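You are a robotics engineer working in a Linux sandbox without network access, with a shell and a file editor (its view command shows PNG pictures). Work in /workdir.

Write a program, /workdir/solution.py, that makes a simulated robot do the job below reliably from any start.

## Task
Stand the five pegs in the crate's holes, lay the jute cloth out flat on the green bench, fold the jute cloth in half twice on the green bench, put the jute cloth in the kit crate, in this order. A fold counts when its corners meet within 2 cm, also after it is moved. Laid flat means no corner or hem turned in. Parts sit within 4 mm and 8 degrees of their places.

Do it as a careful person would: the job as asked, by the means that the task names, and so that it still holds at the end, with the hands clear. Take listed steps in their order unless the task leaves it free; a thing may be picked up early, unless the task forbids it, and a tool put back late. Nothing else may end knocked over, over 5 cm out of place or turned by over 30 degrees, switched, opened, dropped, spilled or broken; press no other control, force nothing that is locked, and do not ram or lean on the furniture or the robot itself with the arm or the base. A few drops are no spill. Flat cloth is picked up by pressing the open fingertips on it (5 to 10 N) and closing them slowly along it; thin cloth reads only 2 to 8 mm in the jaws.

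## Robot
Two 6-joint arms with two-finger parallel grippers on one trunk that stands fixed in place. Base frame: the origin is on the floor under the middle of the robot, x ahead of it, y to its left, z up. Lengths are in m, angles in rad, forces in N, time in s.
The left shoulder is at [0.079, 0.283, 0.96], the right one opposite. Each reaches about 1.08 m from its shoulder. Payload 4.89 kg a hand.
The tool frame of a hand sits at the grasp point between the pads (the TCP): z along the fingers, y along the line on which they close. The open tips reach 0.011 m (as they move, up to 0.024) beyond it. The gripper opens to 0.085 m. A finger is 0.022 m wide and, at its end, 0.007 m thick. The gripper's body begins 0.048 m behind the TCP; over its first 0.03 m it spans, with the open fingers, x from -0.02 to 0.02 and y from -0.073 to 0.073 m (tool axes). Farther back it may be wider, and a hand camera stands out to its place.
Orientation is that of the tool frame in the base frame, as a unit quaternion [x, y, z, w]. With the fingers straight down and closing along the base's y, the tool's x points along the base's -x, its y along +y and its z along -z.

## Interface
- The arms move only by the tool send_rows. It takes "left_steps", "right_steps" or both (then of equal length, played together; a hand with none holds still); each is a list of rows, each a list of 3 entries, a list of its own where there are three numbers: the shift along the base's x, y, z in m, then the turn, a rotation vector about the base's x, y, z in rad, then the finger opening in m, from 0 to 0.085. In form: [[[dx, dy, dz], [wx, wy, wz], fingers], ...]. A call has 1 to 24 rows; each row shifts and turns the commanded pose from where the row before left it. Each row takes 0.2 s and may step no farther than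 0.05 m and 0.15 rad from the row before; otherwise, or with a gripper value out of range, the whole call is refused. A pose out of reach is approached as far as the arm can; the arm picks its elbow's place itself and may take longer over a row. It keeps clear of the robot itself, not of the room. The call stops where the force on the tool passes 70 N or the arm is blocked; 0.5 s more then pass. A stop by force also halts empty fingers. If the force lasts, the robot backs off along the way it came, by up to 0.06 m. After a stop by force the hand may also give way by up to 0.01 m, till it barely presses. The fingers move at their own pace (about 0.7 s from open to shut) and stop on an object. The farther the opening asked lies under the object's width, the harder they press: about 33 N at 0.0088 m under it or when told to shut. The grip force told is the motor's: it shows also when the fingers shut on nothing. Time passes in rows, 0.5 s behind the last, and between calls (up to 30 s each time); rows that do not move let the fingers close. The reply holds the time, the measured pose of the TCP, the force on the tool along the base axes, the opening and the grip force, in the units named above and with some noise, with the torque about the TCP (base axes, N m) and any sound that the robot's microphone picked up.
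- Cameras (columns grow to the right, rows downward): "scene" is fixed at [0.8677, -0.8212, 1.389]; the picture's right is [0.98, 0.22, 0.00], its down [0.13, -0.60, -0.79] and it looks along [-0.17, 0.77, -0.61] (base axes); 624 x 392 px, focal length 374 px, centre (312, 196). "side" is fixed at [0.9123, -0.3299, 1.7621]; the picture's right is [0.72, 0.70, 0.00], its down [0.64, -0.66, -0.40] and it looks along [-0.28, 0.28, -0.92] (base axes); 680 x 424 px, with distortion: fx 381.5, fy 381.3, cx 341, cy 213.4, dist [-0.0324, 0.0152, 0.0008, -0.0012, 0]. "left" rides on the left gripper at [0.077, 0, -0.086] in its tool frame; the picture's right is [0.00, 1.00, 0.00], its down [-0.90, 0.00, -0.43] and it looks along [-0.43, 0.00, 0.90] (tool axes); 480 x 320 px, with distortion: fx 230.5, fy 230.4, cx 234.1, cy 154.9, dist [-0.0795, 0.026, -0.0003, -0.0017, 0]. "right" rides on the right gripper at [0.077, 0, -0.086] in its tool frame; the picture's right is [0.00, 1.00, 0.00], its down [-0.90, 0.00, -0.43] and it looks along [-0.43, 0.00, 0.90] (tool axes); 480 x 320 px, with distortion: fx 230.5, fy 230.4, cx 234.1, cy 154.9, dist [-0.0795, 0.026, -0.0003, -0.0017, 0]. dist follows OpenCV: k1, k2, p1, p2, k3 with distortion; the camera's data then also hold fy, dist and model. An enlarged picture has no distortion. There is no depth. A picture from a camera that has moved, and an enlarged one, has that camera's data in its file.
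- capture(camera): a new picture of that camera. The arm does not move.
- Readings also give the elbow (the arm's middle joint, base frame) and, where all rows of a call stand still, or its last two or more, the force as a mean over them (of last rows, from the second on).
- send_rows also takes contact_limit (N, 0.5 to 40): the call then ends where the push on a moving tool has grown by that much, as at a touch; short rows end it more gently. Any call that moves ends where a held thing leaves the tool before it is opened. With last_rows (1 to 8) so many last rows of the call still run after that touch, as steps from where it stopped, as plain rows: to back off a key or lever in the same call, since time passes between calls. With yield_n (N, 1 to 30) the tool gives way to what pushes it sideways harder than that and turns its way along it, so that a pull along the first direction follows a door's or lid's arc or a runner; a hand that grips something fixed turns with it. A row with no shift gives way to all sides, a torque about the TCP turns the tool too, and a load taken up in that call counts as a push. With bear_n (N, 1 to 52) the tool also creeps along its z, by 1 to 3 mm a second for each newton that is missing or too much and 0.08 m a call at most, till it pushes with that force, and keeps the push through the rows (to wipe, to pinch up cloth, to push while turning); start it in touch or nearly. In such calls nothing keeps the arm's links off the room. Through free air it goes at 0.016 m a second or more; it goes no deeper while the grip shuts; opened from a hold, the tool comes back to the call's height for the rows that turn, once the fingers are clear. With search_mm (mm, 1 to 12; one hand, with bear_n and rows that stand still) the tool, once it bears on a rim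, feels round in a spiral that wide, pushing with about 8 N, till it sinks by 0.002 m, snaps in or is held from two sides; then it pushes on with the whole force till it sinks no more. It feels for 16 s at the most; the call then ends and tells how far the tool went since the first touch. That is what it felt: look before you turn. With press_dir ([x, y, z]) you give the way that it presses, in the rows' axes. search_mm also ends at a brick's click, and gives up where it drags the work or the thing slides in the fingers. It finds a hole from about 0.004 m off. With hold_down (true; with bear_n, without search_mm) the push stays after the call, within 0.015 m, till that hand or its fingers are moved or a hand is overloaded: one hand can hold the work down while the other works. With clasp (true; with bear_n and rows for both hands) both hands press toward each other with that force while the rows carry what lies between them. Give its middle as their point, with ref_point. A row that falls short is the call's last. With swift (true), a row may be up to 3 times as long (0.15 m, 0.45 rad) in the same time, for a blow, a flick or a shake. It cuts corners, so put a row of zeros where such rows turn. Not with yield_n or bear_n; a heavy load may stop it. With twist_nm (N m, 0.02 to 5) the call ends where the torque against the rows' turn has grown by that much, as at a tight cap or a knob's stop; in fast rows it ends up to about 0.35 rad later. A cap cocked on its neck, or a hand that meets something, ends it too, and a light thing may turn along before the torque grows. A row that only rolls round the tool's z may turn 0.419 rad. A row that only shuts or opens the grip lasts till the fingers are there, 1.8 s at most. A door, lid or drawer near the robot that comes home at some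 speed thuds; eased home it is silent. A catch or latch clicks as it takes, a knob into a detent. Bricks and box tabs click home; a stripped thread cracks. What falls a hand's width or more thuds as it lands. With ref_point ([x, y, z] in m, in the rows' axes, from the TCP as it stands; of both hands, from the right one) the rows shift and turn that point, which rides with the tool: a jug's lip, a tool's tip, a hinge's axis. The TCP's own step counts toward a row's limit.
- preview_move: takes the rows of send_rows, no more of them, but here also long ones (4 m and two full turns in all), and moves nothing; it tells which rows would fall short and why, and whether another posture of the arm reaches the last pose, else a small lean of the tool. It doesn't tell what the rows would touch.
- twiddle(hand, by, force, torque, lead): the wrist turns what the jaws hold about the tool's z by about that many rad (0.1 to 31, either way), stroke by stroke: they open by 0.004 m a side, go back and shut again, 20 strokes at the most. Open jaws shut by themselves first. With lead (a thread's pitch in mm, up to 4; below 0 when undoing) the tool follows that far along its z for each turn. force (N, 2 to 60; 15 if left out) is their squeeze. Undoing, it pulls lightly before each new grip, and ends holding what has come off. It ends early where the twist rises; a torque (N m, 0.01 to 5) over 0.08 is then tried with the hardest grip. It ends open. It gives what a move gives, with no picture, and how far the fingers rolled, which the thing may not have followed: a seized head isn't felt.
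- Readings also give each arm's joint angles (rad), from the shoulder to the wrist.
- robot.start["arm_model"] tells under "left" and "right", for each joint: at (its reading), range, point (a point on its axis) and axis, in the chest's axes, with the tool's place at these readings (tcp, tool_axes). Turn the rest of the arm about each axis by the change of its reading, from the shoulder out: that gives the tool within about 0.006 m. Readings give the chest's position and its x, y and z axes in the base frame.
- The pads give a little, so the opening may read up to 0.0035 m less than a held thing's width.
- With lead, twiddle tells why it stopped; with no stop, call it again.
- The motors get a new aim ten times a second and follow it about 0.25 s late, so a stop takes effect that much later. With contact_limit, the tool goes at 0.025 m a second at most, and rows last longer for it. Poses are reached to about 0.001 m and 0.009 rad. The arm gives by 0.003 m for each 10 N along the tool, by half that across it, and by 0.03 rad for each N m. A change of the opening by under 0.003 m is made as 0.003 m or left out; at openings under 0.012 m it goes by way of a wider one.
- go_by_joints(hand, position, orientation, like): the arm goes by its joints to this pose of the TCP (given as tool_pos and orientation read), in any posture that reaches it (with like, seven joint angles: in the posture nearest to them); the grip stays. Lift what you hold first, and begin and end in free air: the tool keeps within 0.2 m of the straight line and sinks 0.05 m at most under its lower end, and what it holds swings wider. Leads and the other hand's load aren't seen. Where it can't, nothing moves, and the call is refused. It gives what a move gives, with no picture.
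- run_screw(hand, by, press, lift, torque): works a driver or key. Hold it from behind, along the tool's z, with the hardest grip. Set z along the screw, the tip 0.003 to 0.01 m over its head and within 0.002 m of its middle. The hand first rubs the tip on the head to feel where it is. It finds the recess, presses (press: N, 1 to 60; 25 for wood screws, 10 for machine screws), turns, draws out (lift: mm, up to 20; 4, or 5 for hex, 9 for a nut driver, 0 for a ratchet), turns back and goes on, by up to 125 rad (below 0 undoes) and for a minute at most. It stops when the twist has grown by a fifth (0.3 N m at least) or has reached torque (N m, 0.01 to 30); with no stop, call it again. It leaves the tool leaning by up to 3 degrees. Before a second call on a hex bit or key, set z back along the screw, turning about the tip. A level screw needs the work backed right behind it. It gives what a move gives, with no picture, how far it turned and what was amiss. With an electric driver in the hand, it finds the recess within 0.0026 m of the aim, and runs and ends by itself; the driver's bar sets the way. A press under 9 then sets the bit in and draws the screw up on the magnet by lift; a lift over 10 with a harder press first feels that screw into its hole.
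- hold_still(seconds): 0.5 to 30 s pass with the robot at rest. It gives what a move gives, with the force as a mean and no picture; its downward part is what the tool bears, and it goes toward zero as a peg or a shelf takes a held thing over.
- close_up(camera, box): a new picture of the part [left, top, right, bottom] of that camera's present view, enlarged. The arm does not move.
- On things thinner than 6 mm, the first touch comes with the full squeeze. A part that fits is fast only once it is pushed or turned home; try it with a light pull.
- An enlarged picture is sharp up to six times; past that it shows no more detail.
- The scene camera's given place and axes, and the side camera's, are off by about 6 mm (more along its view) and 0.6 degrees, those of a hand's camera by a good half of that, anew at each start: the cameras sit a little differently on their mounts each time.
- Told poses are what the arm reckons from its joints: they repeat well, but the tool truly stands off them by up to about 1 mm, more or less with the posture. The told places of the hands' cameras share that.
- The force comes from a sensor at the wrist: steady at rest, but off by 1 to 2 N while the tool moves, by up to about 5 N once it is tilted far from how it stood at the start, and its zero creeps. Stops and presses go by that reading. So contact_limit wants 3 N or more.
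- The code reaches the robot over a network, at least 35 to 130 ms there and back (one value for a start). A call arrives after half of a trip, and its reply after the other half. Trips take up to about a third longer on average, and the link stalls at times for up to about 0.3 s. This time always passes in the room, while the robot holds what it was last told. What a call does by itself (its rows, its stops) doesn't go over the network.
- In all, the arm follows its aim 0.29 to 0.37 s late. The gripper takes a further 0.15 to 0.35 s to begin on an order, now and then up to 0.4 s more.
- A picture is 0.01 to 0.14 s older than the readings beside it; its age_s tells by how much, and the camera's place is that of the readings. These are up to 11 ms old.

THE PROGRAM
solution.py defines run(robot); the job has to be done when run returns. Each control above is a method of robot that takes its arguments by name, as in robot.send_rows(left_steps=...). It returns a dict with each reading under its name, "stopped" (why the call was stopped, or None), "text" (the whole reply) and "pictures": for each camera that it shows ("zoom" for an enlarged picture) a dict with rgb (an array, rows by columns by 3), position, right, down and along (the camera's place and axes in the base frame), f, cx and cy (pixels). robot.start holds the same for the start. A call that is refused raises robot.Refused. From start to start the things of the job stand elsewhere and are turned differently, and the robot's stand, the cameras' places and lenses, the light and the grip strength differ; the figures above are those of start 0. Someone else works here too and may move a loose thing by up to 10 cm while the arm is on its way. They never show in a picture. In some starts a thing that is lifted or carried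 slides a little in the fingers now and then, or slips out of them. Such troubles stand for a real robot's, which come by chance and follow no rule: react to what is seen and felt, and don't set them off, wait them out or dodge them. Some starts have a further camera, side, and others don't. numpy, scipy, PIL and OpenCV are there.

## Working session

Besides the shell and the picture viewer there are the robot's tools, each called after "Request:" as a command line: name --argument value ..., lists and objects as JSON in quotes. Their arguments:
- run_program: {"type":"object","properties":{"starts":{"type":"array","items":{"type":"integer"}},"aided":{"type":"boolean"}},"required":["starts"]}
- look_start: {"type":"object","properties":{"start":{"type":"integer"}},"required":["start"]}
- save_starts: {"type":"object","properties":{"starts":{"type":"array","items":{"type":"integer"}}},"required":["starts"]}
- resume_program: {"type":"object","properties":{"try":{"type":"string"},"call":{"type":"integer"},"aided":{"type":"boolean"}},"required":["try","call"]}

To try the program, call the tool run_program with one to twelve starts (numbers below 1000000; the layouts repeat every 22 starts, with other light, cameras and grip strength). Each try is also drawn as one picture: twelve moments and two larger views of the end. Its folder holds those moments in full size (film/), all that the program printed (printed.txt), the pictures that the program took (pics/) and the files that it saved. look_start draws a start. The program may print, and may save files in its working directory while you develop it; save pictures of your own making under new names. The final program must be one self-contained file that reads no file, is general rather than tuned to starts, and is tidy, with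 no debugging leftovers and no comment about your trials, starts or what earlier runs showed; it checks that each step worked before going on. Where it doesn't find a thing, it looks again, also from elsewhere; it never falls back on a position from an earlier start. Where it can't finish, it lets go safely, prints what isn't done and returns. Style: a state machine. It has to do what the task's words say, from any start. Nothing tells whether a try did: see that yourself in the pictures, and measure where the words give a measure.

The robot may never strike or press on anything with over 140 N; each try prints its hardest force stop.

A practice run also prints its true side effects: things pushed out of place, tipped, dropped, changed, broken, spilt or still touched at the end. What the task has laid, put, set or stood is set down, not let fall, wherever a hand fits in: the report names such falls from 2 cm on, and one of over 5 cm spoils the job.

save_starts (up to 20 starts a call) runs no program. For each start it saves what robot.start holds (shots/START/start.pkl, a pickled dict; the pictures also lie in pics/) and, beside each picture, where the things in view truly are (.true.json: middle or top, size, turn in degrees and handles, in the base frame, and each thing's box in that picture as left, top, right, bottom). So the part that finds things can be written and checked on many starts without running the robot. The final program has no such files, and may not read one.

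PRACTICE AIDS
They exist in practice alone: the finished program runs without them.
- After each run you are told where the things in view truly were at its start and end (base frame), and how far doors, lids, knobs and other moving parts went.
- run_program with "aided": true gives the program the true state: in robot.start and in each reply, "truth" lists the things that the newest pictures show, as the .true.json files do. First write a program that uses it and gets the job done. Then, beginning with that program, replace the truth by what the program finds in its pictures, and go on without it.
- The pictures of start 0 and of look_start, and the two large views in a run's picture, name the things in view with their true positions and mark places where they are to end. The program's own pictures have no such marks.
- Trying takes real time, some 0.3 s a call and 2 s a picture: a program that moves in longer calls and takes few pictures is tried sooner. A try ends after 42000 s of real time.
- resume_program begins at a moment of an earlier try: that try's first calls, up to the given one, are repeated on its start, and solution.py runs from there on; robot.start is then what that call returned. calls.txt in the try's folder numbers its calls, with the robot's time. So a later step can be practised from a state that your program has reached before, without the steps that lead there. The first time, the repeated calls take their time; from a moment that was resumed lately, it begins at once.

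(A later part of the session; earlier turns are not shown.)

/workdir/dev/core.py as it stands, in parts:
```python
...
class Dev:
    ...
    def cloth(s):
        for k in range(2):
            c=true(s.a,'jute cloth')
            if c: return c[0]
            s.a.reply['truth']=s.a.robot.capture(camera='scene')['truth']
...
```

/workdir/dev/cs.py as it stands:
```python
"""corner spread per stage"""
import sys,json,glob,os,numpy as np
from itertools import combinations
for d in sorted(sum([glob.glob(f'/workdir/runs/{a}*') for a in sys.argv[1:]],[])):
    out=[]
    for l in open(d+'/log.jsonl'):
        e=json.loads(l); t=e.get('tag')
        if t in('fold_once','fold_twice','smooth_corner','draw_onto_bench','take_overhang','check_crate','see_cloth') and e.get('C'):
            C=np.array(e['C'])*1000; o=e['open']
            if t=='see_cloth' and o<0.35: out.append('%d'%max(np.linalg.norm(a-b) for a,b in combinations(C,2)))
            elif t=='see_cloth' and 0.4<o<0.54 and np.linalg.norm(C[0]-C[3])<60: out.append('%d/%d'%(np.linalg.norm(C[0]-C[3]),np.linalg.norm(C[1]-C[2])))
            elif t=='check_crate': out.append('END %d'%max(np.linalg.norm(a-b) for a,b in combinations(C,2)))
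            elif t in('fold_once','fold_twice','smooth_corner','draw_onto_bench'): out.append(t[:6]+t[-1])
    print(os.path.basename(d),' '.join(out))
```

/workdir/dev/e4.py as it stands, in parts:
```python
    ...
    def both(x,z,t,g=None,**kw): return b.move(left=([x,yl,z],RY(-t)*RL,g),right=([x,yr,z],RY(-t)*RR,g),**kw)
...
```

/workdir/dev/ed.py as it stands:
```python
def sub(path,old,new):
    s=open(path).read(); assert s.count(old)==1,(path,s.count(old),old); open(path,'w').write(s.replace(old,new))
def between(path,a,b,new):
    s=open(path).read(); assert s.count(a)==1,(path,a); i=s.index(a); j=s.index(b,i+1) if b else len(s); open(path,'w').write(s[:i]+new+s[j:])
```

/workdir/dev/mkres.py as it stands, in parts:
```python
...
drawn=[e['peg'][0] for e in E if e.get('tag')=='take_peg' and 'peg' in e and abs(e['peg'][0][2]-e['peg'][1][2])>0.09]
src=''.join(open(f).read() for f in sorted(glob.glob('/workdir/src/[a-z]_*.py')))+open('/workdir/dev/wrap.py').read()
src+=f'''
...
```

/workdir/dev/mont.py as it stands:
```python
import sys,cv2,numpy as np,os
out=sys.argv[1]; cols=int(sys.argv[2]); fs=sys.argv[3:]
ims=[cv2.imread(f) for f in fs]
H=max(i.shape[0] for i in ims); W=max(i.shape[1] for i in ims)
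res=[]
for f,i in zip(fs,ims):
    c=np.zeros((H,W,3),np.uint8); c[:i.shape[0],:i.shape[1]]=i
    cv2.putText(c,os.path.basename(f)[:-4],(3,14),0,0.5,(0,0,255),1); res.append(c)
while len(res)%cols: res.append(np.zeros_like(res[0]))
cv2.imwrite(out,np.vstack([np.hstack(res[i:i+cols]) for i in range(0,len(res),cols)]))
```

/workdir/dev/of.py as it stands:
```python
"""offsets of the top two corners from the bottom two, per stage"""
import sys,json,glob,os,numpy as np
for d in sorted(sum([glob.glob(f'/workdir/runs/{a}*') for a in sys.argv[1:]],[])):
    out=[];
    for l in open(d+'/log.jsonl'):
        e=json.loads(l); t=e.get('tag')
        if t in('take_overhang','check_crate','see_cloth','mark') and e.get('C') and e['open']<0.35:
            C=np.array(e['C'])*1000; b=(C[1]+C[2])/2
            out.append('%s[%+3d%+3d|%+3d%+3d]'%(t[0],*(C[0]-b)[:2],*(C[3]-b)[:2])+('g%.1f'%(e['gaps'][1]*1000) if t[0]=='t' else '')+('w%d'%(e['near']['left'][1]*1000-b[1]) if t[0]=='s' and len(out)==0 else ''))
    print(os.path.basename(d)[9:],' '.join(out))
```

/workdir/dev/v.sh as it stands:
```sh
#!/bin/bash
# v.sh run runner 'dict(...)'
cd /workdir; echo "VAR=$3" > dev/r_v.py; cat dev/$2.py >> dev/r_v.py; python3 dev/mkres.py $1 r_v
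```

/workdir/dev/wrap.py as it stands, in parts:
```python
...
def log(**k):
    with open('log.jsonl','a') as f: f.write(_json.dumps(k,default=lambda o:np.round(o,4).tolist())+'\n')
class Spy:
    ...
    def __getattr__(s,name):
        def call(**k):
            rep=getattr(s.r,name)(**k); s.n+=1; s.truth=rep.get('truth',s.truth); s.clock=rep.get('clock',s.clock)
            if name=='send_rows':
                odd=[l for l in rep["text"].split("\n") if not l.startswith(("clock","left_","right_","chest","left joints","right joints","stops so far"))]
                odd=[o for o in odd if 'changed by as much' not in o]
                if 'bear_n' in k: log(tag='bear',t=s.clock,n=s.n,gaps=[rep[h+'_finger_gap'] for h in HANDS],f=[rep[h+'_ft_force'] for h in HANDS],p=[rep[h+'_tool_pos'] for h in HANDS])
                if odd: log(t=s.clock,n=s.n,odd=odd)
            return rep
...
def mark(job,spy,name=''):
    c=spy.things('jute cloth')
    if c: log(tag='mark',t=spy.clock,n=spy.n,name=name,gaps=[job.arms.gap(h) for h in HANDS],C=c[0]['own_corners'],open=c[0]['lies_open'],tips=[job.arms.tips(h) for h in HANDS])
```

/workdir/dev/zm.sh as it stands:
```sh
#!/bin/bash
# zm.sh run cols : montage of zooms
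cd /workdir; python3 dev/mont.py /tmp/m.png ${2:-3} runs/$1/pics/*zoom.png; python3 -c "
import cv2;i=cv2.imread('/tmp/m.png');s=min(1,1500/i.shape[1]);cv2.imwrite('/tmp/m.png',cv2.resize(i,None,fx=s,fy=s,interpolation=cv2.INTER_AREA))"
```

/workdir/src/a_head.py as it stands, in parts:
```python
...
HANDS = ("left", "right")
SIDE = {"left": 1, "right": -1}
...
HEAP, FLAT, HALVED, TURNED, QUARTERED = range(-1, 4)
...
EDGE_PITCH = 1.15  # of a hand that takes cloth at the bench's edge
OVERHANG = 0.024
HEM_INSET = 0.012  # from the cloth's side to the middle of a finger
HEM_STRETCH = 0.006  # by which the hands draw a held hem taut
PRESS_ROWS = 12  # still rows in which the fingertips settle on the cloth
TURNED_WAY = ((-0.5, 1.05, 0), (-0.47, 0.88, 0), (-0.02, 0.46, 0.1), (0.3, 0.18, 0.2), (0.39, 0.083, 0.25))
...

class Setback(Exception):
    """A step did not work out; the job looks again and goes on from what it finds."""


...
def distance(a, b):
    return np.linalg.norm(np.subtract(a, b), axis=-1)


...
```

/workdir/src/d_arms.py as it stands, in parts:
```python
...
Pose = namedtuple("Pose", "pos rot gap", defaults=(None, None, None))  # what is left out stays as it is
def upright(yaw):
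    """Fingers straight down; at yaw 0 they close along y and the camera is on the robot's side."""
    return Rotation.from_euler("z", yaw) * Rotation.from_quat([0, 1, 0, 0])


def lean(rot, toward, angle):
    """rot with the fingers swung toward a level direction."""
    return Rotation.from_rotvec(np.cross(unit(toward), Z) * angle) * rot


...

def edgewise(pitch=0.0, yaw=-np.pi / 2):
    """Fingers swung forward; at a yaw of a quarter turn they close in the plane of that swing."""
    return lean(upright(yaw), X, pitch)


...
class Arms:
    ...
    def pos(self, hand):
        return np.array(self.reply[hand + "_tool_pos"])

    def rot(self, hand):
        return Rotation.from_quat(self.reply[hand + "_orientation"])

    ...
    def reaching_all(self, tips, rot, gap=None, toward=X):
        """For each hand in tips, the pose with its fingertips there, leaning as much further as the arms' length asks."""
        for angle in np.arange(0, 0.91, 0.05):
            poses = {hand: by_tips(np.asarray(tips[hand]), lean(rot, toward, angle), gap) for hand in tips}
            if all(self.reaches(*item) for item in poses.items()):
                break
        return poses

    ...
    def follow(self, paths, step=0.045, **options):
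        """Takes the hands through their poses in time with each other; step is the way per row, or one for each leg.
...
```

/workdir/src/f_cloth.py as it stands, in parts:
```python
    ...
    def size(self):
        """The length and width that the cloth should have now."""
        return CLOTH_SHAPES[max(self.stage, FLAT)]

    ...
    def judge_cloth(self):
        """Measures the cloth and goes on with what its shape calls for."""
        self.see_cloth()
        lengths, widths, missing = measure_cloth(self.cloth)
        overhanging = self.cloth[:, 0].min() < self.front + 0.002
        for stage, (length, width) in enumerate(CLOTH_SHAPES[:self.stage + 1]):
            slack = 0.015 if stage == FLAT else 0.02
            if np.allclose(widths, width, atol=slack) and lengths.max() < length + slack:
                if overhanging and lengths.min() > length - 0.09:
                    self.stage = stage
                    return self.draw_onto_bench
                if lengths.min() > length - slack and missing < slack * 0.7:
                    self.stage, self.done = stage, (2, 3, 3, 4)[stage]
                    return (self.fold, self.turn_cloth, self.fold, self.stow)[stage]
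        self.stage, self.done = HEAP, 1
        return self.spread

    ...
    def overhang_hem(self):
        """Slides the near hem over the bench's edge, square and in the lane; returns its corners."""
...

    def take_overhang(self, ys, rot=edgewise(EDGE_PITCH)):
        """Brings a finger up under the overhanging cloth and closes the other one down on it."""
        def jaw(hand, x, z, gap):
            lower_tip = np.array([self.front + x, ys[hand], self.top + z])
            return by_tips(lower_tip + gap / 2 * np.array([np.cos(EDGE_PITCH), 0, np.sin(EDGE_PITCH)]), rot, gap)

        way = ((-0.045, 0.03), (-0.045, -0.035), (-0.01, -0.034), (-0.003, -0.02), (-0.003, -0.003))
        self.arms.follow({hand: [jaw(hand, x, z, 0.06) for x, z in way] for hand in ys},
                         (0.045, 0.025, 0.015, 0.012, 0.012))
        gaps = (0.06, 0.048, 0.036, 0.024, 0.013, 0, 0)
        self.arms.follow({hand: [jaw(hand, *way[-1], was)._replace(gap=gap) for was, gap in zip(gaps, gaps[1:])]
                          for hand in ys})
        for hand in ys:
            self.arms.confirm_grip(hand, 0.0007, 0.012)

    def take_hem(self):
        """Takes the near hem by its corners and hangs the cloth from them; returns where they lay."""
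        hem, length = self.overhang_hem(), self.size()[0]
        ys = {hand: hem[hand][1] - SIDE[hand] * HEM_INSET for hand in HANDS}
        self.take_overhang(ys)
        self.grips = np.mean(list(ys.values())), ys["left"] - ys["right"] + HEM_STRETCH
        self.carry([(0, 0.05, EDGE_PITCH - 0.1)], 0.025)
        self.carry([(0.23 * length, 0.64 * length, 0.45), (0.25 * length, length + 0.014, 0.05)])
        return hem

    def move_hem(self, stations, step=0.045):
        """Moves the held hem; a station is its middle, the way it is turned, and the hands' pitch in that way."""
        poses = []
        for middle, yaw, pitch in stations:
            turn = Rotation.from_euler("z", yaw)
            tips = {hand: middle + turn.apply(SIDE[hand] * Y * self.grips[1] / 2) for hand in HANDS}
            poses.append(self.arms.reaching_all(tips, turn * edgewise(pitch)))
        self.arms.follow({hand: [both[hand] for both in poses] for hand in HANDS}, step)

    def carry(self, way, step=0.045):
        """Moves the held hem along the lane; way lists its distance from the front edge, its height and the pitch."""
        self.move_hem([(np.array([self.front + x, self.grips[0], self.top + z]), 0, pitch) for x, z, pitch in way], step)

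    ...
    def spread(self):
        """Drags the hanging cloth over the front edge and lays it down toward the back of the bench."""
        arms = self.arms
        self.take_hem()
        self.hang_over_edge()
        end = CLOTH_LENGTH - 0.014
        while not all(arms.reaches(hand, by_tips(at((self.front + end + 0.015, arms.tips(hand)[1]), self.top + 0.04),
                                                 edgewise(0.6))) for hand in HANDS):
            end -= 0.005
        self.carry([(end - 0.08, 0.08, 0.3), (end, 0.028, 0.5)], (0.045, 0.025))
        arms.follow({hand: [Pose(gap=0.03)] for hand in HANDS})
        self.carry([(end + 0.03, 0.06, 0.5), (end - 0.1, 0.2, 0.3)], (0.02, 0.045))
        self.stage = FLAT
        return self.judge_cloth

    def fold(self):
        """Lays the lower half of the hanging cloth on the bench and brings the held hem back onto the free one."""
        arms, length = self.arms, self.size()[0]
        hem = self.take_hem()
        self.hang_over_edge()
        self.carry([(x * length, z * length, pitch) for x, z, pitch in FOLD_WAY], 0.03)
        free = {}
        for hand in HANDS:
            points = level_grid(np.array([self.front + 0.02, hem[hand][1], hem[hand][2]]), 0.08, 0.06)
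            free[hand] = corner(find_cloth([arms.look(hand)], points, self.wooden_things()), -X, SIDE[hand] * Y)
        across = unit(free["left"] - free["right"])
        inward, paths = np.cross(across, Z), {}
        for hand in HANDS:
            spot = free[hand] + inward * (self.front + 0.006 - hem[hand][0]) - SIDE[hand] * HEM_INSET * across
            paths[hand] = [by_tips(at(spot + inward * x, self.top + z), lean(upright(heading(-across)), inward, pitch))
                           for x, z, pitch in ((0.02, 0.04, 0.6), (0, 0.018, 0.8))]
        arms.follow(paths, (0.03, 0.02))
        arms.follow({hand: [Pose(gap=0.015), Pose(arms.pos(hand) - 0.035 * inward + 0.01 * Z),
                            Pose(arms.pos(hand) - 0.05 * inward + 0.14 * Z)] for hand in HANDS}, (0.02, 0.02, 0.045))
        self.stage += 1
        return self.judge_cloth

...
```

```bash
cd /workdir && cat > /tmp/e.py <<'EOF'
exec(open('/workdir/dev/ed.py').read())
F='/workdir/src/f_cloth.py'; A='/workdir/src/a_head.py'; P='/workdir/src/e_pegs.py'; D='/workdir/src/d_arms.py'
sub(A,"OVERHANG = 0.024\n","TURN_SKEW = 0.25  # of the grips on the cloth that is turned, where the far hand has to lean\nOVERHANG = 0.024\n")
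sub(D,'''def edgewise(pitch=0.0, yaw=-np.pi / 2):
    """Fingers swung forward; at a yaw of a quarter turn they close in the plane of that swing."""
    return lean(upright(yaw), X, pitch)
''','''def edgewise(pitch=0.0, yaw=-np.pi / 2, skew=0.0):
    """Fingers swung forward and closing in the plane of that swing; skew swings them to the right as well."""
    return lean(lean(upright(yaw), -Y, skew), X, pitch)
''')
sub(F,'''    def take_overhang(self, ys, rot=edgewise(EDGE_PITCH)):
        """Brings a finger up under the overhanging cloth and closes the other one down on it."""
        def jaw(hand, x, z, gap):
            lower_tip = np.array([self.front + x, ys[hand], self.top + z])
''','''    def take_overhang(self, ys, rot):
        """Brings a finger up under the overhanging cloth and closes the other one down on it."""
        def jaw(hand, x, z, gap):
            lower_tip = np.array([self.front + x - 0.011 * abs(rot.apply(X)[0]), ys[hand], self.top + z])
''')
sub(F,"    def take_hem(self):","    def take_hem(self, skew=0.0):")
sub(F,"        self.take_overhang(ys)\n","        self.take_overhang(ys, edgewise(EDGE_PITCH, skew=skew))\n")
sub(F,'ys["left"] - ys["right"] + HEM_STRETCH\n','ys["left"] - ys["right"] + HEM_STRETCH, skew\n')
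sub(F,"turn * edgewise(pitch)))\n        self.arms.follow({hand: [both","turn * edgewise(pitch, skew=self.grips[2])))\n        self.arms.follow({hand: [both")
sub(F,'''        self.take_hem()
        place = np.array([self.front + 0.015 + width / 2,''','''        self.take_hem(TURN_SKEW)
        place = np.array([self.front - 0.02 + width / 2,''')
sub(F,"overhanging = self.cloth[:, 0].min() < self.front + 0.002","overhanging = self.cloth[:, 0].min() < self.front + (-0.035 if self.stage == TURNED else 0.002)")
EOF
python3 /tmp/e.py; dev/v.sh 040_start58 r_n 'dict(stage=1,n=7,z="turn_cloth")'
```

```text
(no output)
```

Request:
resume_program --try "040_start58" --call 197 --aided true

```text
start 58: the program ran to its end; ended at 406 s after 47 calls; force stops 0; side effects: none; picture: runs/047_start58/film.png
truly, at the start (base frame, m): ground peg middle [0.74, 0.243, 0.798], turned -95.0 degrees; ground peg middle [0.78, 0.288, 0.798], turned -95.0 degrees; ground peg middle [0.812, 0.237, 0.798], turned -95.0 degrees; ground peg middle [0.852, 0.282, 0.798], turned -95.0 degrees; ground peg middle [0.884, 0.231, 0.798], turned -95.0 degrees; jute cloth middle [0.746, -0.001, 0.743], its own corners [[0.603, 0.159, 0.741], [0.603, -0.185, 0.742], [0.635, -0.084, 0.742], [0.745, 0.069, 0.743]], 54% lying open; green bench top [0.86, -0.01, 0.74], turned -90.0 degrees; kit crate top [0.839, -0.37, 0.745], turned -90.0 degrees; peg block middle [0.816, 0.264, 0.757], turned -95.0 degrees; kit crate middle [0.82, -0.37, 0.76], turned -90.0 degrees
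truly, at the end (base frame, m): ground peg middle [0.673, -0.465, 0.798], turned 101.0 degrees; ground peg middle [0.672, -0.323, 0.798], turned 97.0 degrees; ground peg middle [0.674, -0.418, 0.798], turned 101.0 degrees; ground peg middle [0.674, -0.274, 0.798], turned 96.0 degrees; ground peg middle [0.674, -0.371, 0.798], turned 100.0 degrees; jute cloth middle [0.709, -0.084, 0.745], its own corners [[0.623, 0.02, 0.746], [0.625, 0.011, 0.741], [0.628, 0.024, 0.742], [0.616, 0.02, 0.742]], 26% lying open; green bench top [0.86, -0.01, 0.74], turned -90.0 degrees; kit crate top [0.835, -0.371, 0.745], turned -90.0 degrees; kit crate middle [0.816, -0.371, 0.76], turned -90.0 degrees; peg block middle [0.816, 0.264, 0.757], turned -95.0 degrees
spread the cloth's near hem does not lie free
```

```bash
cd /workdir && python3 dev/lg.py 047_start58 | cut -c1-260; dev/zm.sh 047_start58 3
```

```text
   0.0 n  0 survey gaps [0 0] top 0.7396409060574294 front 0.5843182382555394 cams [[-0.9, -2.5, 1.8, 0.0, 0.0, 3.6], [0.7, -0.2, -2.9, 0.0, 0.0, -6.1]]
   0.0 n  0 read_crate gaps [0 0]
 324.9 n  3 see_cloth gaps [85.1 84.7] crate [ 816. -371.] -90.0 near [ 602.4  174.3  602.6 -186.8] far [ 819.3  166.   822.3 -191. ] lane -0.01 area 74571
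            C [[606, 174, 741], [606, -182, 741], [604, -181, 742], [608, 172, 745]] open 0.51
 324.9 n  3 judge_cloth gaps [85.1 84.7] crate [ 816. -371.] -90.0 sizes [217.  219.8 361.1 357.    5.1] -> turn_cloth
 333.1 n  5 bear gaps [0. 0.] f [ 1.5 -0.4  5.6  2.3  0.1  6.5] p [ 601.8  148.2  765.7  601.7 -168.   766.3]
 337.9 n  9 see_cloth gaps [85.1 84.7] crate [ 816. -371.] -90.0 near [ 567.5  171.3  565.2 -185.7] far [ 779.3  163.   781.3 -194. ] lane -0.01 area 71879
            C [[568, 170, 731], [566, -185, 734], [564, -184, 735], [567, 169, 738]] open 0.51
 346.8 n 12 take_overhang gaps [3. 3.] crate [ 816. -371.] -90.0
            C [[562, 169, 750], [562, -182, 750], [559, -181, 753], [563, 168, 751]] open 0.52
 348.0 n 15 mark gaps [2.2 2.2]  tips [ 583.4  162.   782.8  582.3 -176.6  783.1]
            C [[566, 172, 793], [565, -185, 793], [563, -184, 796], [568, 170, 793]] open 0.49
 350.6 n 17 mark gaps [2.2 2.2]  tips [ 638.3  161.9  971.6  639.  -176.5  972. ]
            C [[637, 171, 993], [638, -185, 993], [639, -184, 995], [638, 170, 990]] open 0.1
 354.2 n 19 mark gaps [2.2 2.2]  tips [ 572.2 -194.   968.2  911.6 -195.   968.2]
            C [[564, -194, 990], [921, -195, 990], [917, -194, 991], [562, -193, 986]] open 0.09
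 358.5 n 21 mark gaps [2.2 2.2]  tips [571.9   0.2 757.8 910.6   0.9 759.3]
            C [[563, 5, 778], [919, 6, 781], [915, 7, 781], [561, 5, 774]] open 0.47
 363.9 n 24 turn_cloth gaps [19.6 20.4]
            C [[567, 29, 739], [922, 30, 744], [917, 41, 741], [565, 29, 732]] open 0.52
 366.5 n 27 see_cloth gaps [85.1 85.1] crate [ 816. -371.] -90.0 near [ 563.7   30.3  569.6 -191.5] far [ 919.3   36.8  939.3 -172.2] lane -0.085 area 78053
            C [[567, 29, 739], [922, 30, 744], [917, 41, 741], [565, 29, 732]] open 0.52
 366.5 n 27 judge_cloth gaps [85.1 85.1] crate [ 816. -371.] -90.0 sizes [355.7 370.2 221.9 210.    8.2] -> fold
 374.3 n 29 bear gaps [0. 0.] f [0.6 1.3 6.8 1.7 0.8 4.7] p [ 601.4    4.5  765.9  601.1 -173.1  765.8]
 379.0 n 33 see_cloth gaps [85.1 85.1] crate [ 816. -371.] -90.0 near [ 566.1   25.6  566.4 -190.5] far [ 913.3   28.8  934.3 -181.2] lane -0.085 area 73920
            C [[564, 24, 730], [917, 22, 744], [912, 33, 741], [566, 24, 721]] open 0.51
 387.0 n 35 take_overhang gaps [2.2 2.2] crate [ 816. -371.] -90.0
            C [[557, 17, 750], [906, 24, 744], [902, 35, 741], [555, 19, 750]] open 0.52
 401.9 n 43 fold gaps [14.4 15.5] crate [ 816. -371.] -90.0
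            C [[623, 20, 746], [625, 11, 741], [628, 24, 742], [616, 20, 742]] open 0.26
 405.4 n 46 see_cloth gaps [85.1 85.1] crate [ 816. -371.] -90.0 near [ 614.4   21.1  621.1 -201.5] far [ 796.3   37.8  798.3 -204.2] lane -0.085 area 40700
            C [[623, 20, 746], [625, 11, 741], [628, 24, 742], [616, 20, 742]] open 0.26
 405.4 n 46 judge_cloth gaps [85.1 85.1] crate [ 816. -371.] -90.0 sizes [182.6 177.2 222.7 242.   12.4] -> spread
 405.4 n 46 spread gaps [85.1 85.1] SETBACK the cloth's near hem does not lie free crate [ 816. -371.] -90.0
            C [[623, 20, 746], [625, 11, 741], [628, 24, 742], [616, 20, 742]] open 0.26
```

View /tmp/m.png

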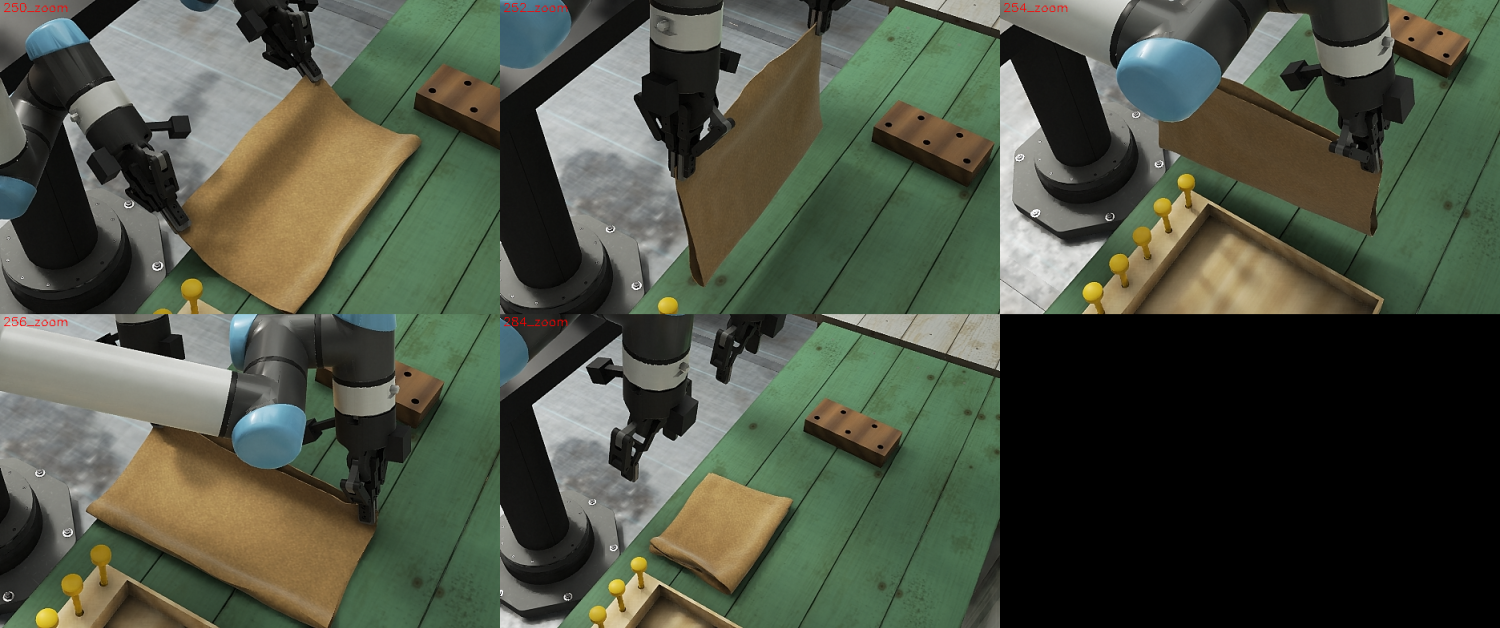

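```bash
cd /workdir && python3 dev/cs.py 040 034; python3 dev/of.py 040; python3 dev/lg.py 040_start78 see_cloth take_overhang fold_twice smooth_corner check_crate judge_cloth| tail -28 | cut -c1-220; sed -n 38,50p src_bak_040/a_head.py
```

```text
034_start58 fold_oe 5/1 9/3 fold_te 27 smoothr 28 draw_oh 25 27 END 23
034_start61 fold_oe 5/3 7/3 fold_te 29 smoothr 29 draw_oh 24 25 END 26
034_start67 draw_oh draw_oh fold_oe 4/2 9/3 fold_te 27 smoothr 32 draw_oh 21 21 END 16
034_start68 fold_oe 4/4 8/6 fold_te 37 smoothr 38 draw_oh 36 37 END 27
034_start71 fold_oe 6/7 8/6 fold_te 29 smoothr 28 draw_oh 27 26 END 17
034_start78 fold_oe 4/3 8/3 fold_te 12 smoothr 13 draw_oh 11 13 END 17
034_start79 fold_oe 2/2 4/2 fold_te 18 smoothr 17 draw_oh 13 18 END 16
034_start80 fold_oe 4/3 7/3 fold_te 21 smoothr 21 draw_oh 18 17 END 12
034_start81 fold_oe draw_oh draw_oh fold_oe 5/6 9/6 fold_te 19 smoothr 19 draw_oh 17 14 END 7
034_start82 fold_oe 5/2 9/2 fold_te 28 smoothr 26 draw_oh 25 25 END 19
034_start83 fold_oe 5/7 9/6 fold_te 11 smoothr 11 draw_oh 10 11 END 12
034_start84 fold_oe 6/4 12/3 fold_te 12 smoothr 13 draw_oh 13 13 END 7
040_start58 fold_oe 4/2 7/3 fold_te 15 smoothr 16 draw_oh 13 15 END 11
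040_start61 fold_oe 5/2 9/3 fold_te 13 smoothr 12 draw_oh 10 13 END 11
040_start67 draw_oh draw_oh fold_oe 2/5 2/6 fold_te 16 smoothr 16 draw_oh 16 16 END 19
040_start68 fold_oe 4/4 8/4 fold_te 14 smoothr 13 draw_oh 11 14 END 14
040_start71 fold_oe 2/3 3/3 fold_te 14 smoothr 15 draw_oh 12 16 END 10
040_start78 fold_oe 5/3 9/3 fold_te 27 smoothr 33 draw_oh 36 34 END 35
040_start81 fold_oe 5/3 7/3 fold_te 10 smoothr 9 draw_oh 7 11 END 5
040_start82 fold_oe 5/2 10/3 fold_te 17 smoothr 17 draw_oh 15 17 END 18
040_start85 fold_oe 4/4 5/3 fold_te 13 smoothr 12 draw_oh 9 13 END 7
040_start86 fold_oe 3/3 3/2 fold_te 14 smoothr 13 draw_oh 10 15 END 11
040_start87 fold_oe 2/4 4/5 fold_te 14 smoothr 15 draw_oh 14 16 END 19
040_start88 fold_oe 5/2 8/2 fold_te 15 smoothr 15 draw_oh 11 15 END 11
58 s[ -2-11| +0 -8]w163 s[ -2-12| +0 -9] s[ +0-12| +0 -9] s[ -2-11| +0 -9] t[ -2-12| -1-11]g4.1 c[ +3 -8| +3 -9]
61 s[ +1 -6| +3 -2]w170 s[ -2 -7| +3 -3] s[ -1 -7| +2 -4] s[ -3 -8| +3 -4] t[ -2 -7| +3 -4]g4.6 c[ +5 -8| +5 -6]
67 s[ +1-13| -1-12]w158 s[ +0-14| -2-13] s[ +1-14| -1-14] s[ +0-14| -2-14] t[ +0-15| -1-16]g5.0 c[ +8-15| +1-16]
68 s[ -2 -9| -3 -7]w162 s[ -4 -9| -3 -7] s[ -2-10| -3 -9] s[ -4-10| -3 -9] t[ -4 -9| -4 -9]g4.8 c[ +4-11| +0-11]
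71 s[ -2-10| -3 -9]w162 s[ -3-10| -3 -8] s[ -1-11| -2 -9] s[ -3-10| -3 -8] t[ -3-10| -3 -9]g4.9 c[ +2 -8| +1 -9]
78 s[ -6-22| -7 -8]w156 s[-16-23| -5 -6] s[-19-28| -5 -8] s[-20-24| -4 -7] t[-21-27| -5 -9]g3.2 c[ +7-30| -1 -7]
81 s[ -3 -4| -3 +1]w169 s[ -4 -3| -2 +1] s[ -2 -4| -2 +1] s[ -3 -4| -2 +1] t[ -3 -3| -3 +0]g4.8 c[ +1 -1| -1 +0]
82 s[ +6-13| +9-12]w165 s[ +4-15| +8-12] s[ +5-14| +9-12] s[ +4-15| +8-12] t[ +4-14| +7-13]g4.4 c[+11-13|+13-12]
85 s[ -3 -7| -2 -2]w167 s[ -4 -7| -3 -2] s[ +0 -7| +0 -2] s[ -3 -6| -2 -2] t[ -3 -6| -1 -2]g4.8 c[ +1 -4| +1 -2]
86 s[ +2 -7| +0 -1]w166 s[ +2 -7| +0 -1] s[ +4 -7| +2 +0] s[ +3 -8| +1 -1] t[ +2 -7| +1 -1]g4.9 c[ +8 -5| +4 -2]
87 s[ -1-11| -1 -3]w155 s[ -9 -9| -2 -1] s[ -8 -9| +0 -1] s[-11-10| -2 -1] t[-11-12| -2 -3]g6.1 c[ -3-17| +1 -2]
88 s[ +1 -8| +2 -6]w166 s[ +1 -8| +2 -6] s[ +4 -9| +3 -6] s[ +2 -8| +2 -6] t[ +2 -9| +2 -7]g4.8 c[ +9 -5| +6 -7]
 291.8 n189 see_cloth gaps [85.3 85.3] crate [ 820. -371.] -90.0 near [ 568.8  167.9  568.9 -187.1] far [ 984.8  168.   997.8 -186. ] lane -0.01 area 122692
            C [[1003, 167, 743], [1000, -189, 741], [566, -187, 730], [566, 165, 737]] open 0.99
 299.6 n191 take_overhang gaps [1.6 1.6] crate [ 820. -371.] -90.0
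            C [[998, 168, 743], [996, -188, 741], [560, -182, 752], [561, 161, 752]] open 1.0
 317.2 n201 see_cloth gaps [85.3 85.3] crate [ 820. -371.] -90.0 near [ 609.9  167.1  612.5 -189.9] far [ 828.8  162.   831.8 -196. ] lane -0.01 area 75233
            C [[613, 167, 741], [615, -188, 741], [612, -188, 743], [613, 164, 745]] open 0.52
 317.2 n201 judge_cloth gaps [85.3 85.3] crate [ 820. -371.] -90.0 sizes [219.  219.4 357.  358.    3.7] -> fold_twice
 329.8 n207 see_cloth gaps [85.3 85.3] crate [ 820. -371.] -90.0 near [ 568.   170.1  565.8 -187.9] far [ 780.8  162.   779.8 -197. ] lane -0.01 area 72451
            C [[569, 169, 730], [565, -187, 733], [562, -187, 733], [566, 166, 738]] open 0.51
 339.0 n210 take_overhang gaps [39.2  2.7]
            C [[563, 167, 751], [565, -187, 733], [563, -187, 734], [561, 164, 753]] open 0.51
 358.7 n216 fold_twice gaps [44.4 14.4] crate [ 820. -371.] -90.0
            C [[563, -190, 743], [570, -171, 736], [568, -164, 736], [562, -176, 740]] open 0.24
 362.6 n218 see_cloth gaps [85.3 84.8] crate [ 820. -371.] -90.0 near [ 575.   -10.9  562.8 -188.8] far [ 796.8  -47.   779.8 -207. ] lane -0.01 area 36402
            C [[563, -190, 743], [570, -171, 736], [568, -164, 736], [562, -176, 740]] open 0.24
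 370.8 n221 smooth_corner gaps [85.3  0. ] crate [ 820. -371.] -90.0
 372.8 n223 see_cloth gaps [85.3 85.3] crate [ 820. -371.] -90.0 near [ 576.6  -11.7  554.5 -192.5] far [ 796.8  -46.   762.8 -229. ] lane -0.01 area 39410
            C [[553, -191, 725], [570, -171, 736], [569, -164, 736], [564, -174, 732]] open 0.27
 372.8 n223 judge_cloth gaps [85.3 85.3] crate [ 820. -371.] -90.0 sizes [222.9 211.5 182.1 186.1  12. ] -> draw_onto_bench
 382.7 n228 see_cloth gaps [85.3 85.3] crate [ 820. -371.] -90.0 near [ 629.9  -12.6  604.6 -197.4] far [ 854.8  -41.   819.8 -228. ] lane -0.01 area 40673
            C [[604, -198, 741], [624, -173, 741], [622, -166, 742], [618, -178, 741]] open 0.28
 382.7 n228 judge_cloth gaps [85.3 85.3] crate [ 820. -371.] -90.0 sizes [226.7 217.4 186.5 190.2   9.3] -> stow
 392.2 n233 see_cloth gaps [85.3 85.3] crate [ 820. -371.] -90.0 near [ 585.4  -12.9  560.2 -195.2] far [ 810.8  -41.   792.8 -205. ] lane -0.01 area 40171
            C [[558, -195, 735], [579, -174, 741], [577, -167, 742], [574, -178, 738]] open 0.28
 403.5 n238 take_overhang gaps [85.3  3.2] crate [ 820. -371.] -90.0
            C [[553, -197, 756], [576, -173, 745], [573, -166, 745], [569, -179, 748]] open 0.28
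 420.2 n244 check_crate gaps [85.3 84.8] crate [ 820. -371.] -90.0
            C [[745, -462, 746], [738, -436, 746], [738, -427, 748], [737, -439, 749]] open 0.27
SHAFT_PITCH = 0.9  # between the right hand and a peg that it sets
SHAFT_GRIP = 0.045  # from the head to the right hand's grip
EDGE_PITCH = 1.15  # of a hand that takes cloth at the bench's edge
OVERHANG = 0.024
HEM_INSET = 0.012  # from the cloth's side to the middle of a finger
PRESS_ROWS = 12  # still rows in which the fingertips settle on the cloth
PINCH_GAPS = (0.039, 0.033, 0.026, 0.02, 0.014, 0)
# The second fold: the part of the way gone, and the near hand's height, part of its half roll, and pitch.
FOLD_ARC = ((0.02, 0.035, 0.1, 1.25), (0.25, 0.102, 0.33, 1.5), (0.5, 0.148, 0.52, 1.57), (0.75, 0.12, 0.7, 1.55),
            (0.93, 0.06, 0.9, 1.4), (1, 0.016, 1, 1.2))

MOST_SETBACKS, MOST_VISITS = 8, 16  # in the whole job, and to one state
```

```bash
cd /workdir && ls runs/040_start78/pics | tail -22 | tr '\n' ' '; ls runs/040_start78/film; ls runs | grep 040
```

```text
231_right.json 231_right.png 236_left.json 236_left.png 237_right.json 237_right.png 242_left.json 242_left.png 243_right.json 243_right.png 256_right.json 256_right.png 261_right.json 261_right.png 267_right.json 267_right.png 272_right.json 272_right.png 274_right.json 274_right.png 285_right.json 285_right.png 00_0s.png
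01_23s.png
02_45s.png
03_66s.png
04_90s.png
05_117s.png
06_149s.png
07_188s.png
08_238s.png
09_283s.png
10_356s.png
11_420s.png
040_start58
040_start61
040_start67
040_start68
040_start71
040_start78
040_start81
040_start82
040_start85
040_start86
040_start87
040_start88
```

```bash
cd /workdir && cat runs/045_start58/printed.txt | cut -c1-200; dev/zm.sh 045_start58 2
```

```text
0 [[0.0, -1.0, -1.4], [-0.4, -0.3, 0.2]] [0.0022, 0.0022] 332.8 350.0 347.0
1 [[-0.4, -1.0, -1.0], [-0.4, 0.4, -0.2]] [0.0022, 0.0022] 334.4 350.0 349.0
2 [[0.0, -1.4, -1.1], [-0.1, 0.2, -0.1]] [0.0022, 0.0022] 336.1 353.0 350.0
3 [[-0.1, -1.6, -0.8], [0.1, 0.9, 0.2]] [0.0022, 0.0022] 337.9 355.0 352.0
4 [[-0.1, -2.9, -0.9], [-0.1, 1.8, 0.2]] [0.0022, 0.0022] 339.9 357.0 354.0
5 [[-0.1, -4.1, -1.2], [0.1, 3.7, 0.0]] [0.0022, 0.0022] 341.0 357.0 355.0
6 [[0.3, -6.3, -1.4], [0.1, 5.4, 0.0]] [0.0022, 0.0022] 342.5 359.0 356.0
7 [[0.0, -6.9, -1.7], [0.1, 6.3, 0.0]] [0.0022, 0.0022] 343.1 360.0 357.0
```

View /tmp/m.png

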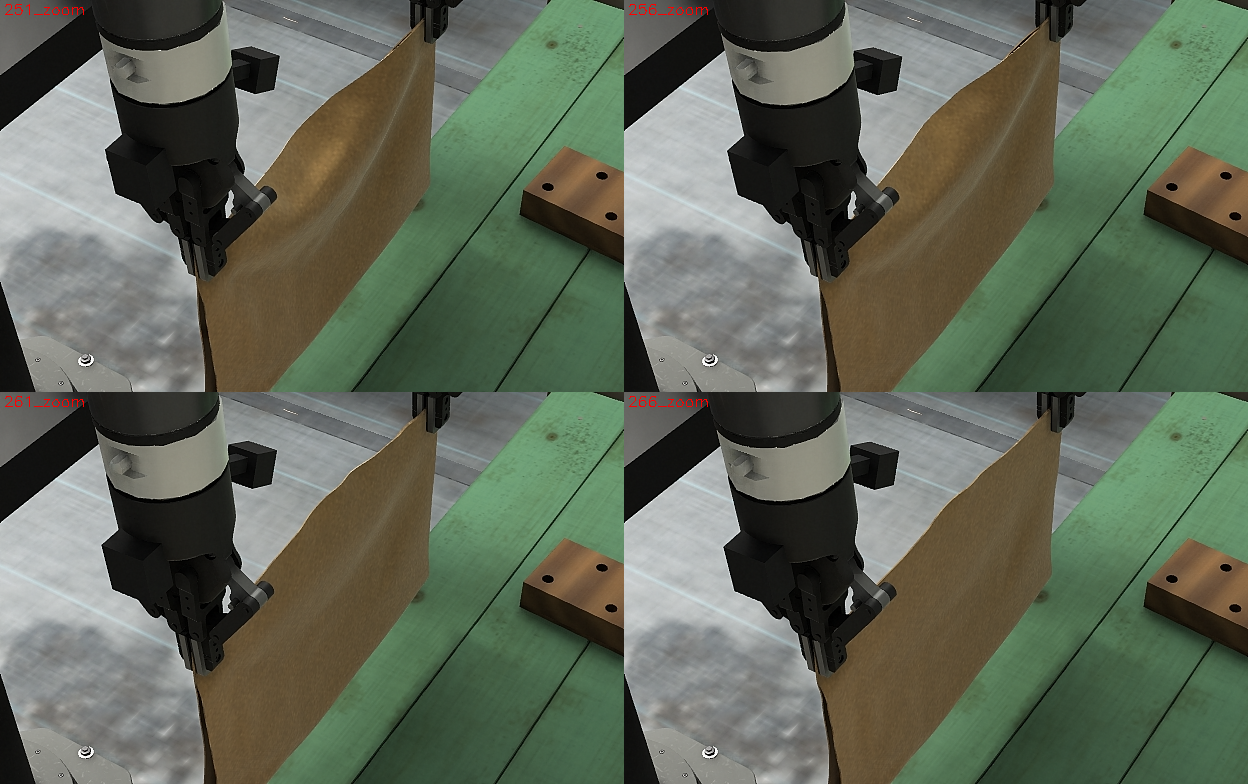

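```bash
cd /workdir && cat > /tmp/e.py <<'EOF'
exec(open('/workdir/dev/ed.py').read())
F='/workdir/src/f_cloth.py'; A='/workdir/src/a_head.py'; P='/workdir/src/e_pegs.py'; D='/workdir/src/d_arms.py'
sub(A,"HEM_STRETCH = 0.006  # by which the hands draw a held hem taut\n","HEM_PULL = 4  # newtons with which the hands draw a held hem taut\n")
between(F,"    def take_hem(self","    def carry(",'''    def take_hem(self, skew=0.0):
        """Takes the near hem by its corners, draws it taut and hangs the cloth from it; returns where the corners lay."""
        arms, hem, length = self.arms, self.overhang_hem(), self.size()[0]
        ys = {hand: hem[hand][1] - SIDE[hand] * HEM_INSET for hand in HANDS}
        self.take_overhang(ys, edgewise(EDGE_PITCH, skew=skew))
        self.grips = Grips(np.mean(list(ys.values())), ys["left"] - ys["right"], skew)
        self.carry([(0, 0.05, EDGE_PITCH - 0.1)] * 3, 0.025)
        arms.follow({hand: [Pose(arms.pos(hand) + SIDE[hand] * 0.008 * Y)] for hand in HANDS}, 0.0005, contact_limit=HEM_PULL)
        self.grips = self.grips._replace(width=distance(*map(arms.tips, HANDS)))
        self.carry([(0.23 * length, 0.64 * length, 0.45), (0.25 * length, length + 0.014, 0.05)])
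        return hem

    def move_hem(self, stations, step=0.045):
        """Moves the held hem; a station is its middle, the way it is turned, and the hands' pitch in that way."""
        poses = []
        for middle, yaw, pitch in stations:
            turn = Rotation.from_euler("z", yaw)
            tips = {hand: middle + turn.apply(SIDE[hand] * Y * self.grips.width / 2) for hand in HANDS}
            poses.append(self.arms.reaching_all(tips, turn * edgewise(pitch, skew=self.grips.skew)))
        self.arms.follow({hand: [both[hand] for both in poses] for hand in HANDS}, step)

''')
sub(F,"self.grips[0]","self.grips.y")
sub(A,'class Setback(Exception):','''Grips = namedtuple("Grips", "y width skew")  # of both hands on a hem: their middle, their distance, their slant


class Setback(Exception):''')
sub(A,"one state\n\n\nGrips","one state\n\nGrips")
sub(F,'''            spot = free[hand] + inward * (self.front + 0.006 - hem[hand][0]) - SIDE[hand] * HEM_INSET * across
''','''            spot = (np.mean(list(free.values()), axis=0) + SIDE[hand] * across * self.grips.width / 2
                    + inward * (self.front + 0.006 - hem[hand][0]))
''')
W='/workdir/dev/wrap.py'
sub(W,"                if odd: log(","                if k.get('contact_limit')==HEM_PULL and 'left_steps' in k and 'right_steps' in k: log(tag='bear',t=s.clock,n=s.n,gaps=[rep[h+'_finger_gap'] for h in HANDS],f=[rep[h+'_ft_force'] for h in HANDS],p=[rep[h+'_tool_pos'] for h in HANDS])\n                if odd: log(")
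sub(W,"C=c[0]['own_corners'],open=c[0]['lies_open'],tips=","C=c[0]['own_corners'],open=c[0]['lies_open'],f=[job.arms.reply[h+'_ft_force'] for h in HANDS],tips=")
sub('/workdir/dev/lg.py',"""tips {np.array(e['tips']).ravel()*1000}\"""","""tips {np.array(e['tips']).ravel()*1000} f {np.array(e.get('f',0)).ravel()}\"""")
EOF
python3 /tmp/e.py; dev/v.sh 040_start58 r_n 'dict(stage=1,n=7,z="turn_cloth")'
```

```text
(no output)
```

Request:
resume_program --try "040_start58" --call 197 --aided true

```text
start 58: the program ran to its end; ended at 462 s after 69 calls; force stops 0; side effects: none; picture: runs/048_start58/film.png
truly, at the start (base frame, m): ground peg middle [0.74, 0.243, 0.798], turned -95.0 degrees; ground peg middle [0.78, 0.288, 0.798], turned -95.0 degrees; ground peg middle [0.812, 0.237, 0.798], turned -95.0 degrees; ground peg middle [0.852, 0.282, 0.798], turned -95.0 degrees; ground peg middle [0.884, 0.231, 0.798], turned -95.0 degrees; jute cloth middle [0.746, -0.001, 0.743], its own corners [[0.603, 0.159, 0.741], [0.603, -0.185, 0.742], [0.635, -0.084, 0.742], [0.745, 0.069, 0.743]], 54% lying open; green bench top [0.86, -0.01, 0.74], turned -90.0 degrees; kit crate top [0.839, -0.37, 0.745], turned -90.0 degrees; peg block middle [0.816, 0.264, 0.757], turned -95.0 degrees; kit crate middle [0.82, -0.37, 0.76], turned -90.0 degrees
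truly, at the end (base frame, m): ground peg middle [0.673, -0.465, 0.798], turned 101.0 degrees; ground peg middle [0.672, -0.323, 0.798], turned 97.0 degrees; ground peg middle [0.674, -0.418, 0.798], turned 101.0 degrees; ground peg middle [0.674, -0.274, 0.798], turned 96.0 degrees; ground peg middle [0.674, -0.371, 0.798], turned 100.0 degrees; jute cloth middle [0.848, -0.391, 0.75], its own corners [[0.745, -0.466, 0.752], [0.748, -0.472, 0.746], [0.737, -0.468, 0.748], [0.743, -0.48, 0.749]], 27% lying open; green bench top [0.86, -0.01, 0.74], turned -90.0 degrees; kit crate top [0.835, -0.371, 0.745], turned -90.0 degrees; kit crate middle [0.816, -0.371, 0.76], turned -90.0 degrees; peg block middle [0.816, 0.264, 0.757], turned -95.0 degrees
```

```bash
cd /workdir && python3 dev/lg.py 048_start58 | tail -n +10 | cut -c1-260; dev/zm.sh 048_start58 3
```

```text
            C [[561, 169, 750], [562, -182, 750], [559, -182, 753], [563, 168, 750]] open 0.52
 348.6 n 15 mark gaps [2.2 2.2]  tips [ 582.5  158.3  784.5  582.5 -173.4  782.9] f [-0.4 -1.8 -2.6 -1.2  0.5  1.1]
            C [[565, 170, 795], [565, -183, 793], [563, -182, 795], [567, 168, 795]] open 0.5
 351.7 n 16 bear gaps [2.2 2.2] f [ 0.1 -4.3 -1.4 -0.7  3.5  1.7] p [ 562.6  167.2  796.2  562.7 -170.1  795.1]
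 351.7 n 17 mark gaps [2.2 2.2]  tips [ 582.6  161.2  784.3  582.6 -176.   783. ] f [ 0.1 -4.3 -1.4 -0.7  3.5  1.7]
            C [[565, 173, 794], [565, -186, 793], [563, -185, 795], [567, 171, 795]] open 0.48
 354.3 n 19 mark gaps [2.2 2.2]  tips [ 638.2  161.   973.9  639.2 -176.   973.9] f [ 0.4 -3.2 -1.2  0.5  2.5 -0.1]
            C [[637, 172, 995], [638, -186, 994], [639, -185, 995], [638, 171, 992]] open 0.08
 357.8 n 21 mark gaps [2.2 2.2]  tips [ 573.4 -193.8  966.9  909.8 -196.1  967. ] f [ 1.4 -0.8 -1.7 -2.2 -0.4  0.6]
            C [[564, -194, 988], [921, -197, 988], [917, -196, 989], [562, -194, 985]] open 0.09
 362.1 n 23 mark gaps [2.2 2.2]  tips [573.4   0.1 757.6 910.    1.3 760. ] f [ 2.1 -1.4 -1.5 -1.8  0.5  5.1]
            C [[563, 5, 779], [920, 6, 780], [916, 7, 781], [561, 5, 774]] open 0.46
 368.4 n 26 turn_cloth gaps [19.6 20.4]
            C [[567, 30, 738], [922, 31, 744], [917, 42, 741], [566, 30, 731]] open 0.52
 370.9 n 29 see_cloth gaps [85.1 85.1] crate [ 816. -371.] -90.0 near [ 562.7   31.3  569.5 -190.5] far [ 919.3   37.8  938.3 -170.2] lane -0.085 area 78108
            C [[567, 30, 738], [922, 31, 744], [917, 42, 741], [566, 30, 731]] open 0.52
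 370.9 n 29 judge_cloth gaps [85.1 85.1] crate [ 816. -371.] -90.0 sizes [356.7 369.4 221.9 208.9   8.2] -> fold
 378.7 n 31 bear gaps [0. 0.] f [1.  1.2 5.6 1.4 0.8 4.4] p [ 600.6    4.   765.9  601.  -172.8  765.7]
 383.5 n 35 see_cloth gaps [85.1 84.7] crate [ 816. -371.] -90.0 near [ 566.2   26.6  565.5 -190.4] far [ 912.3   29.8  933.3 -181.2] lane -0.085 area 73988
            C [[564, 25, 729], [916, 22, 743], [912, 33, 741], [566, 25, 721]] open 0.51
 391.4 n 37 take_overhang gaps [2.2 2.2] crate [ 816. -371.] -90.0
            C [[559, 17, 753], [913, 18, 743], [909, 30, 741], [558, 18, 752]] open 0.52
 396.9 n 39 bear gaps [2.2 2.2] f [ 0.6 -3.9 -1.3 -1.5  3.4  2.2] p [ 563.    19.7  797.8  562.6 -183.5  796.3]
 410.5 n 46 fold gaps [15.2 15.2] crate [ 816. -371.] -90.0
            C [[621, 13, 747], [627, 7, 741], [630, 21, 742], [615, 13, 742]] open 0.27
 414.1 n 49 see_cloth gaps [85.1 85.1] crate [ 816. -371.] -90.0 near [ 613.3   17.9  625.2 -208.4] far [ 795.3   29.8  801.3 -206.2] lane -0.085 area 40806
            C [[621, 13, 747], [627, 7, 741], [630, 21, 742], [615, 13, 742]] open 0.27
 414.1 n 49 judge_cloth gaps [85.1 85.1] crate [ 816. -371.] -90.0 sizes [182.4 176.1 226.6 236.1  11.4] -> stow
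 423.6 n 52 bear gaps [85.1 85.5] f [-0.5 -1.5 -0.1  2.1  0.7  5.7] p [ 663.9  299.5 1019.3  610.9  -41.   755.1]
 429.2 n 57 see_cloth gaps [85.1 85.1] crate [ 816. -371.] -90.0 near [ 562.7   17.   574.5 -211.7] far [ 741.3   40.8  750.3 -208.2] lane -0.085 area 41189
            C [[568, 12, 746], [573, 6, 740], [577, 20, 741], [561, 12, 738]] open 0.26
 433.7 n 60 read_crate gaps [85.1 85.1] holeerr [-0.1  0.5 -0.3  0.5] free [] crate [ 816. -371.] -90.0
 442.9 n 63 take_overhang gaps [85.1  4.8] crate [ 816. -371.] -90.0
            C [[562, 9, 753], [569, 4, 746], [570, 19, 746], [556, 10, 753]] open 0.27
 459.4 n 67 stow gaps [85.1 34.8] crate [ 816. -371.] -90.0
            C [[745, -466, 752], [748, -472, 746], [737, -468, 748], [743, -480, 749]] open 0.27
 461.9 n 69 read_crate gaps [85.1 85.1] holeerr [-0.1  0.5 -0.3  0.5] free [] crate [ 816. -371.] -90.0
 461.9 n 69 check_crate gaps [85.1 85.1] crate [ 816. -371.] -90.0
            C [[745, -466, 752], [748, -472, 746], [737, -468, 748], [743, -480, 749]] open 0.27
```

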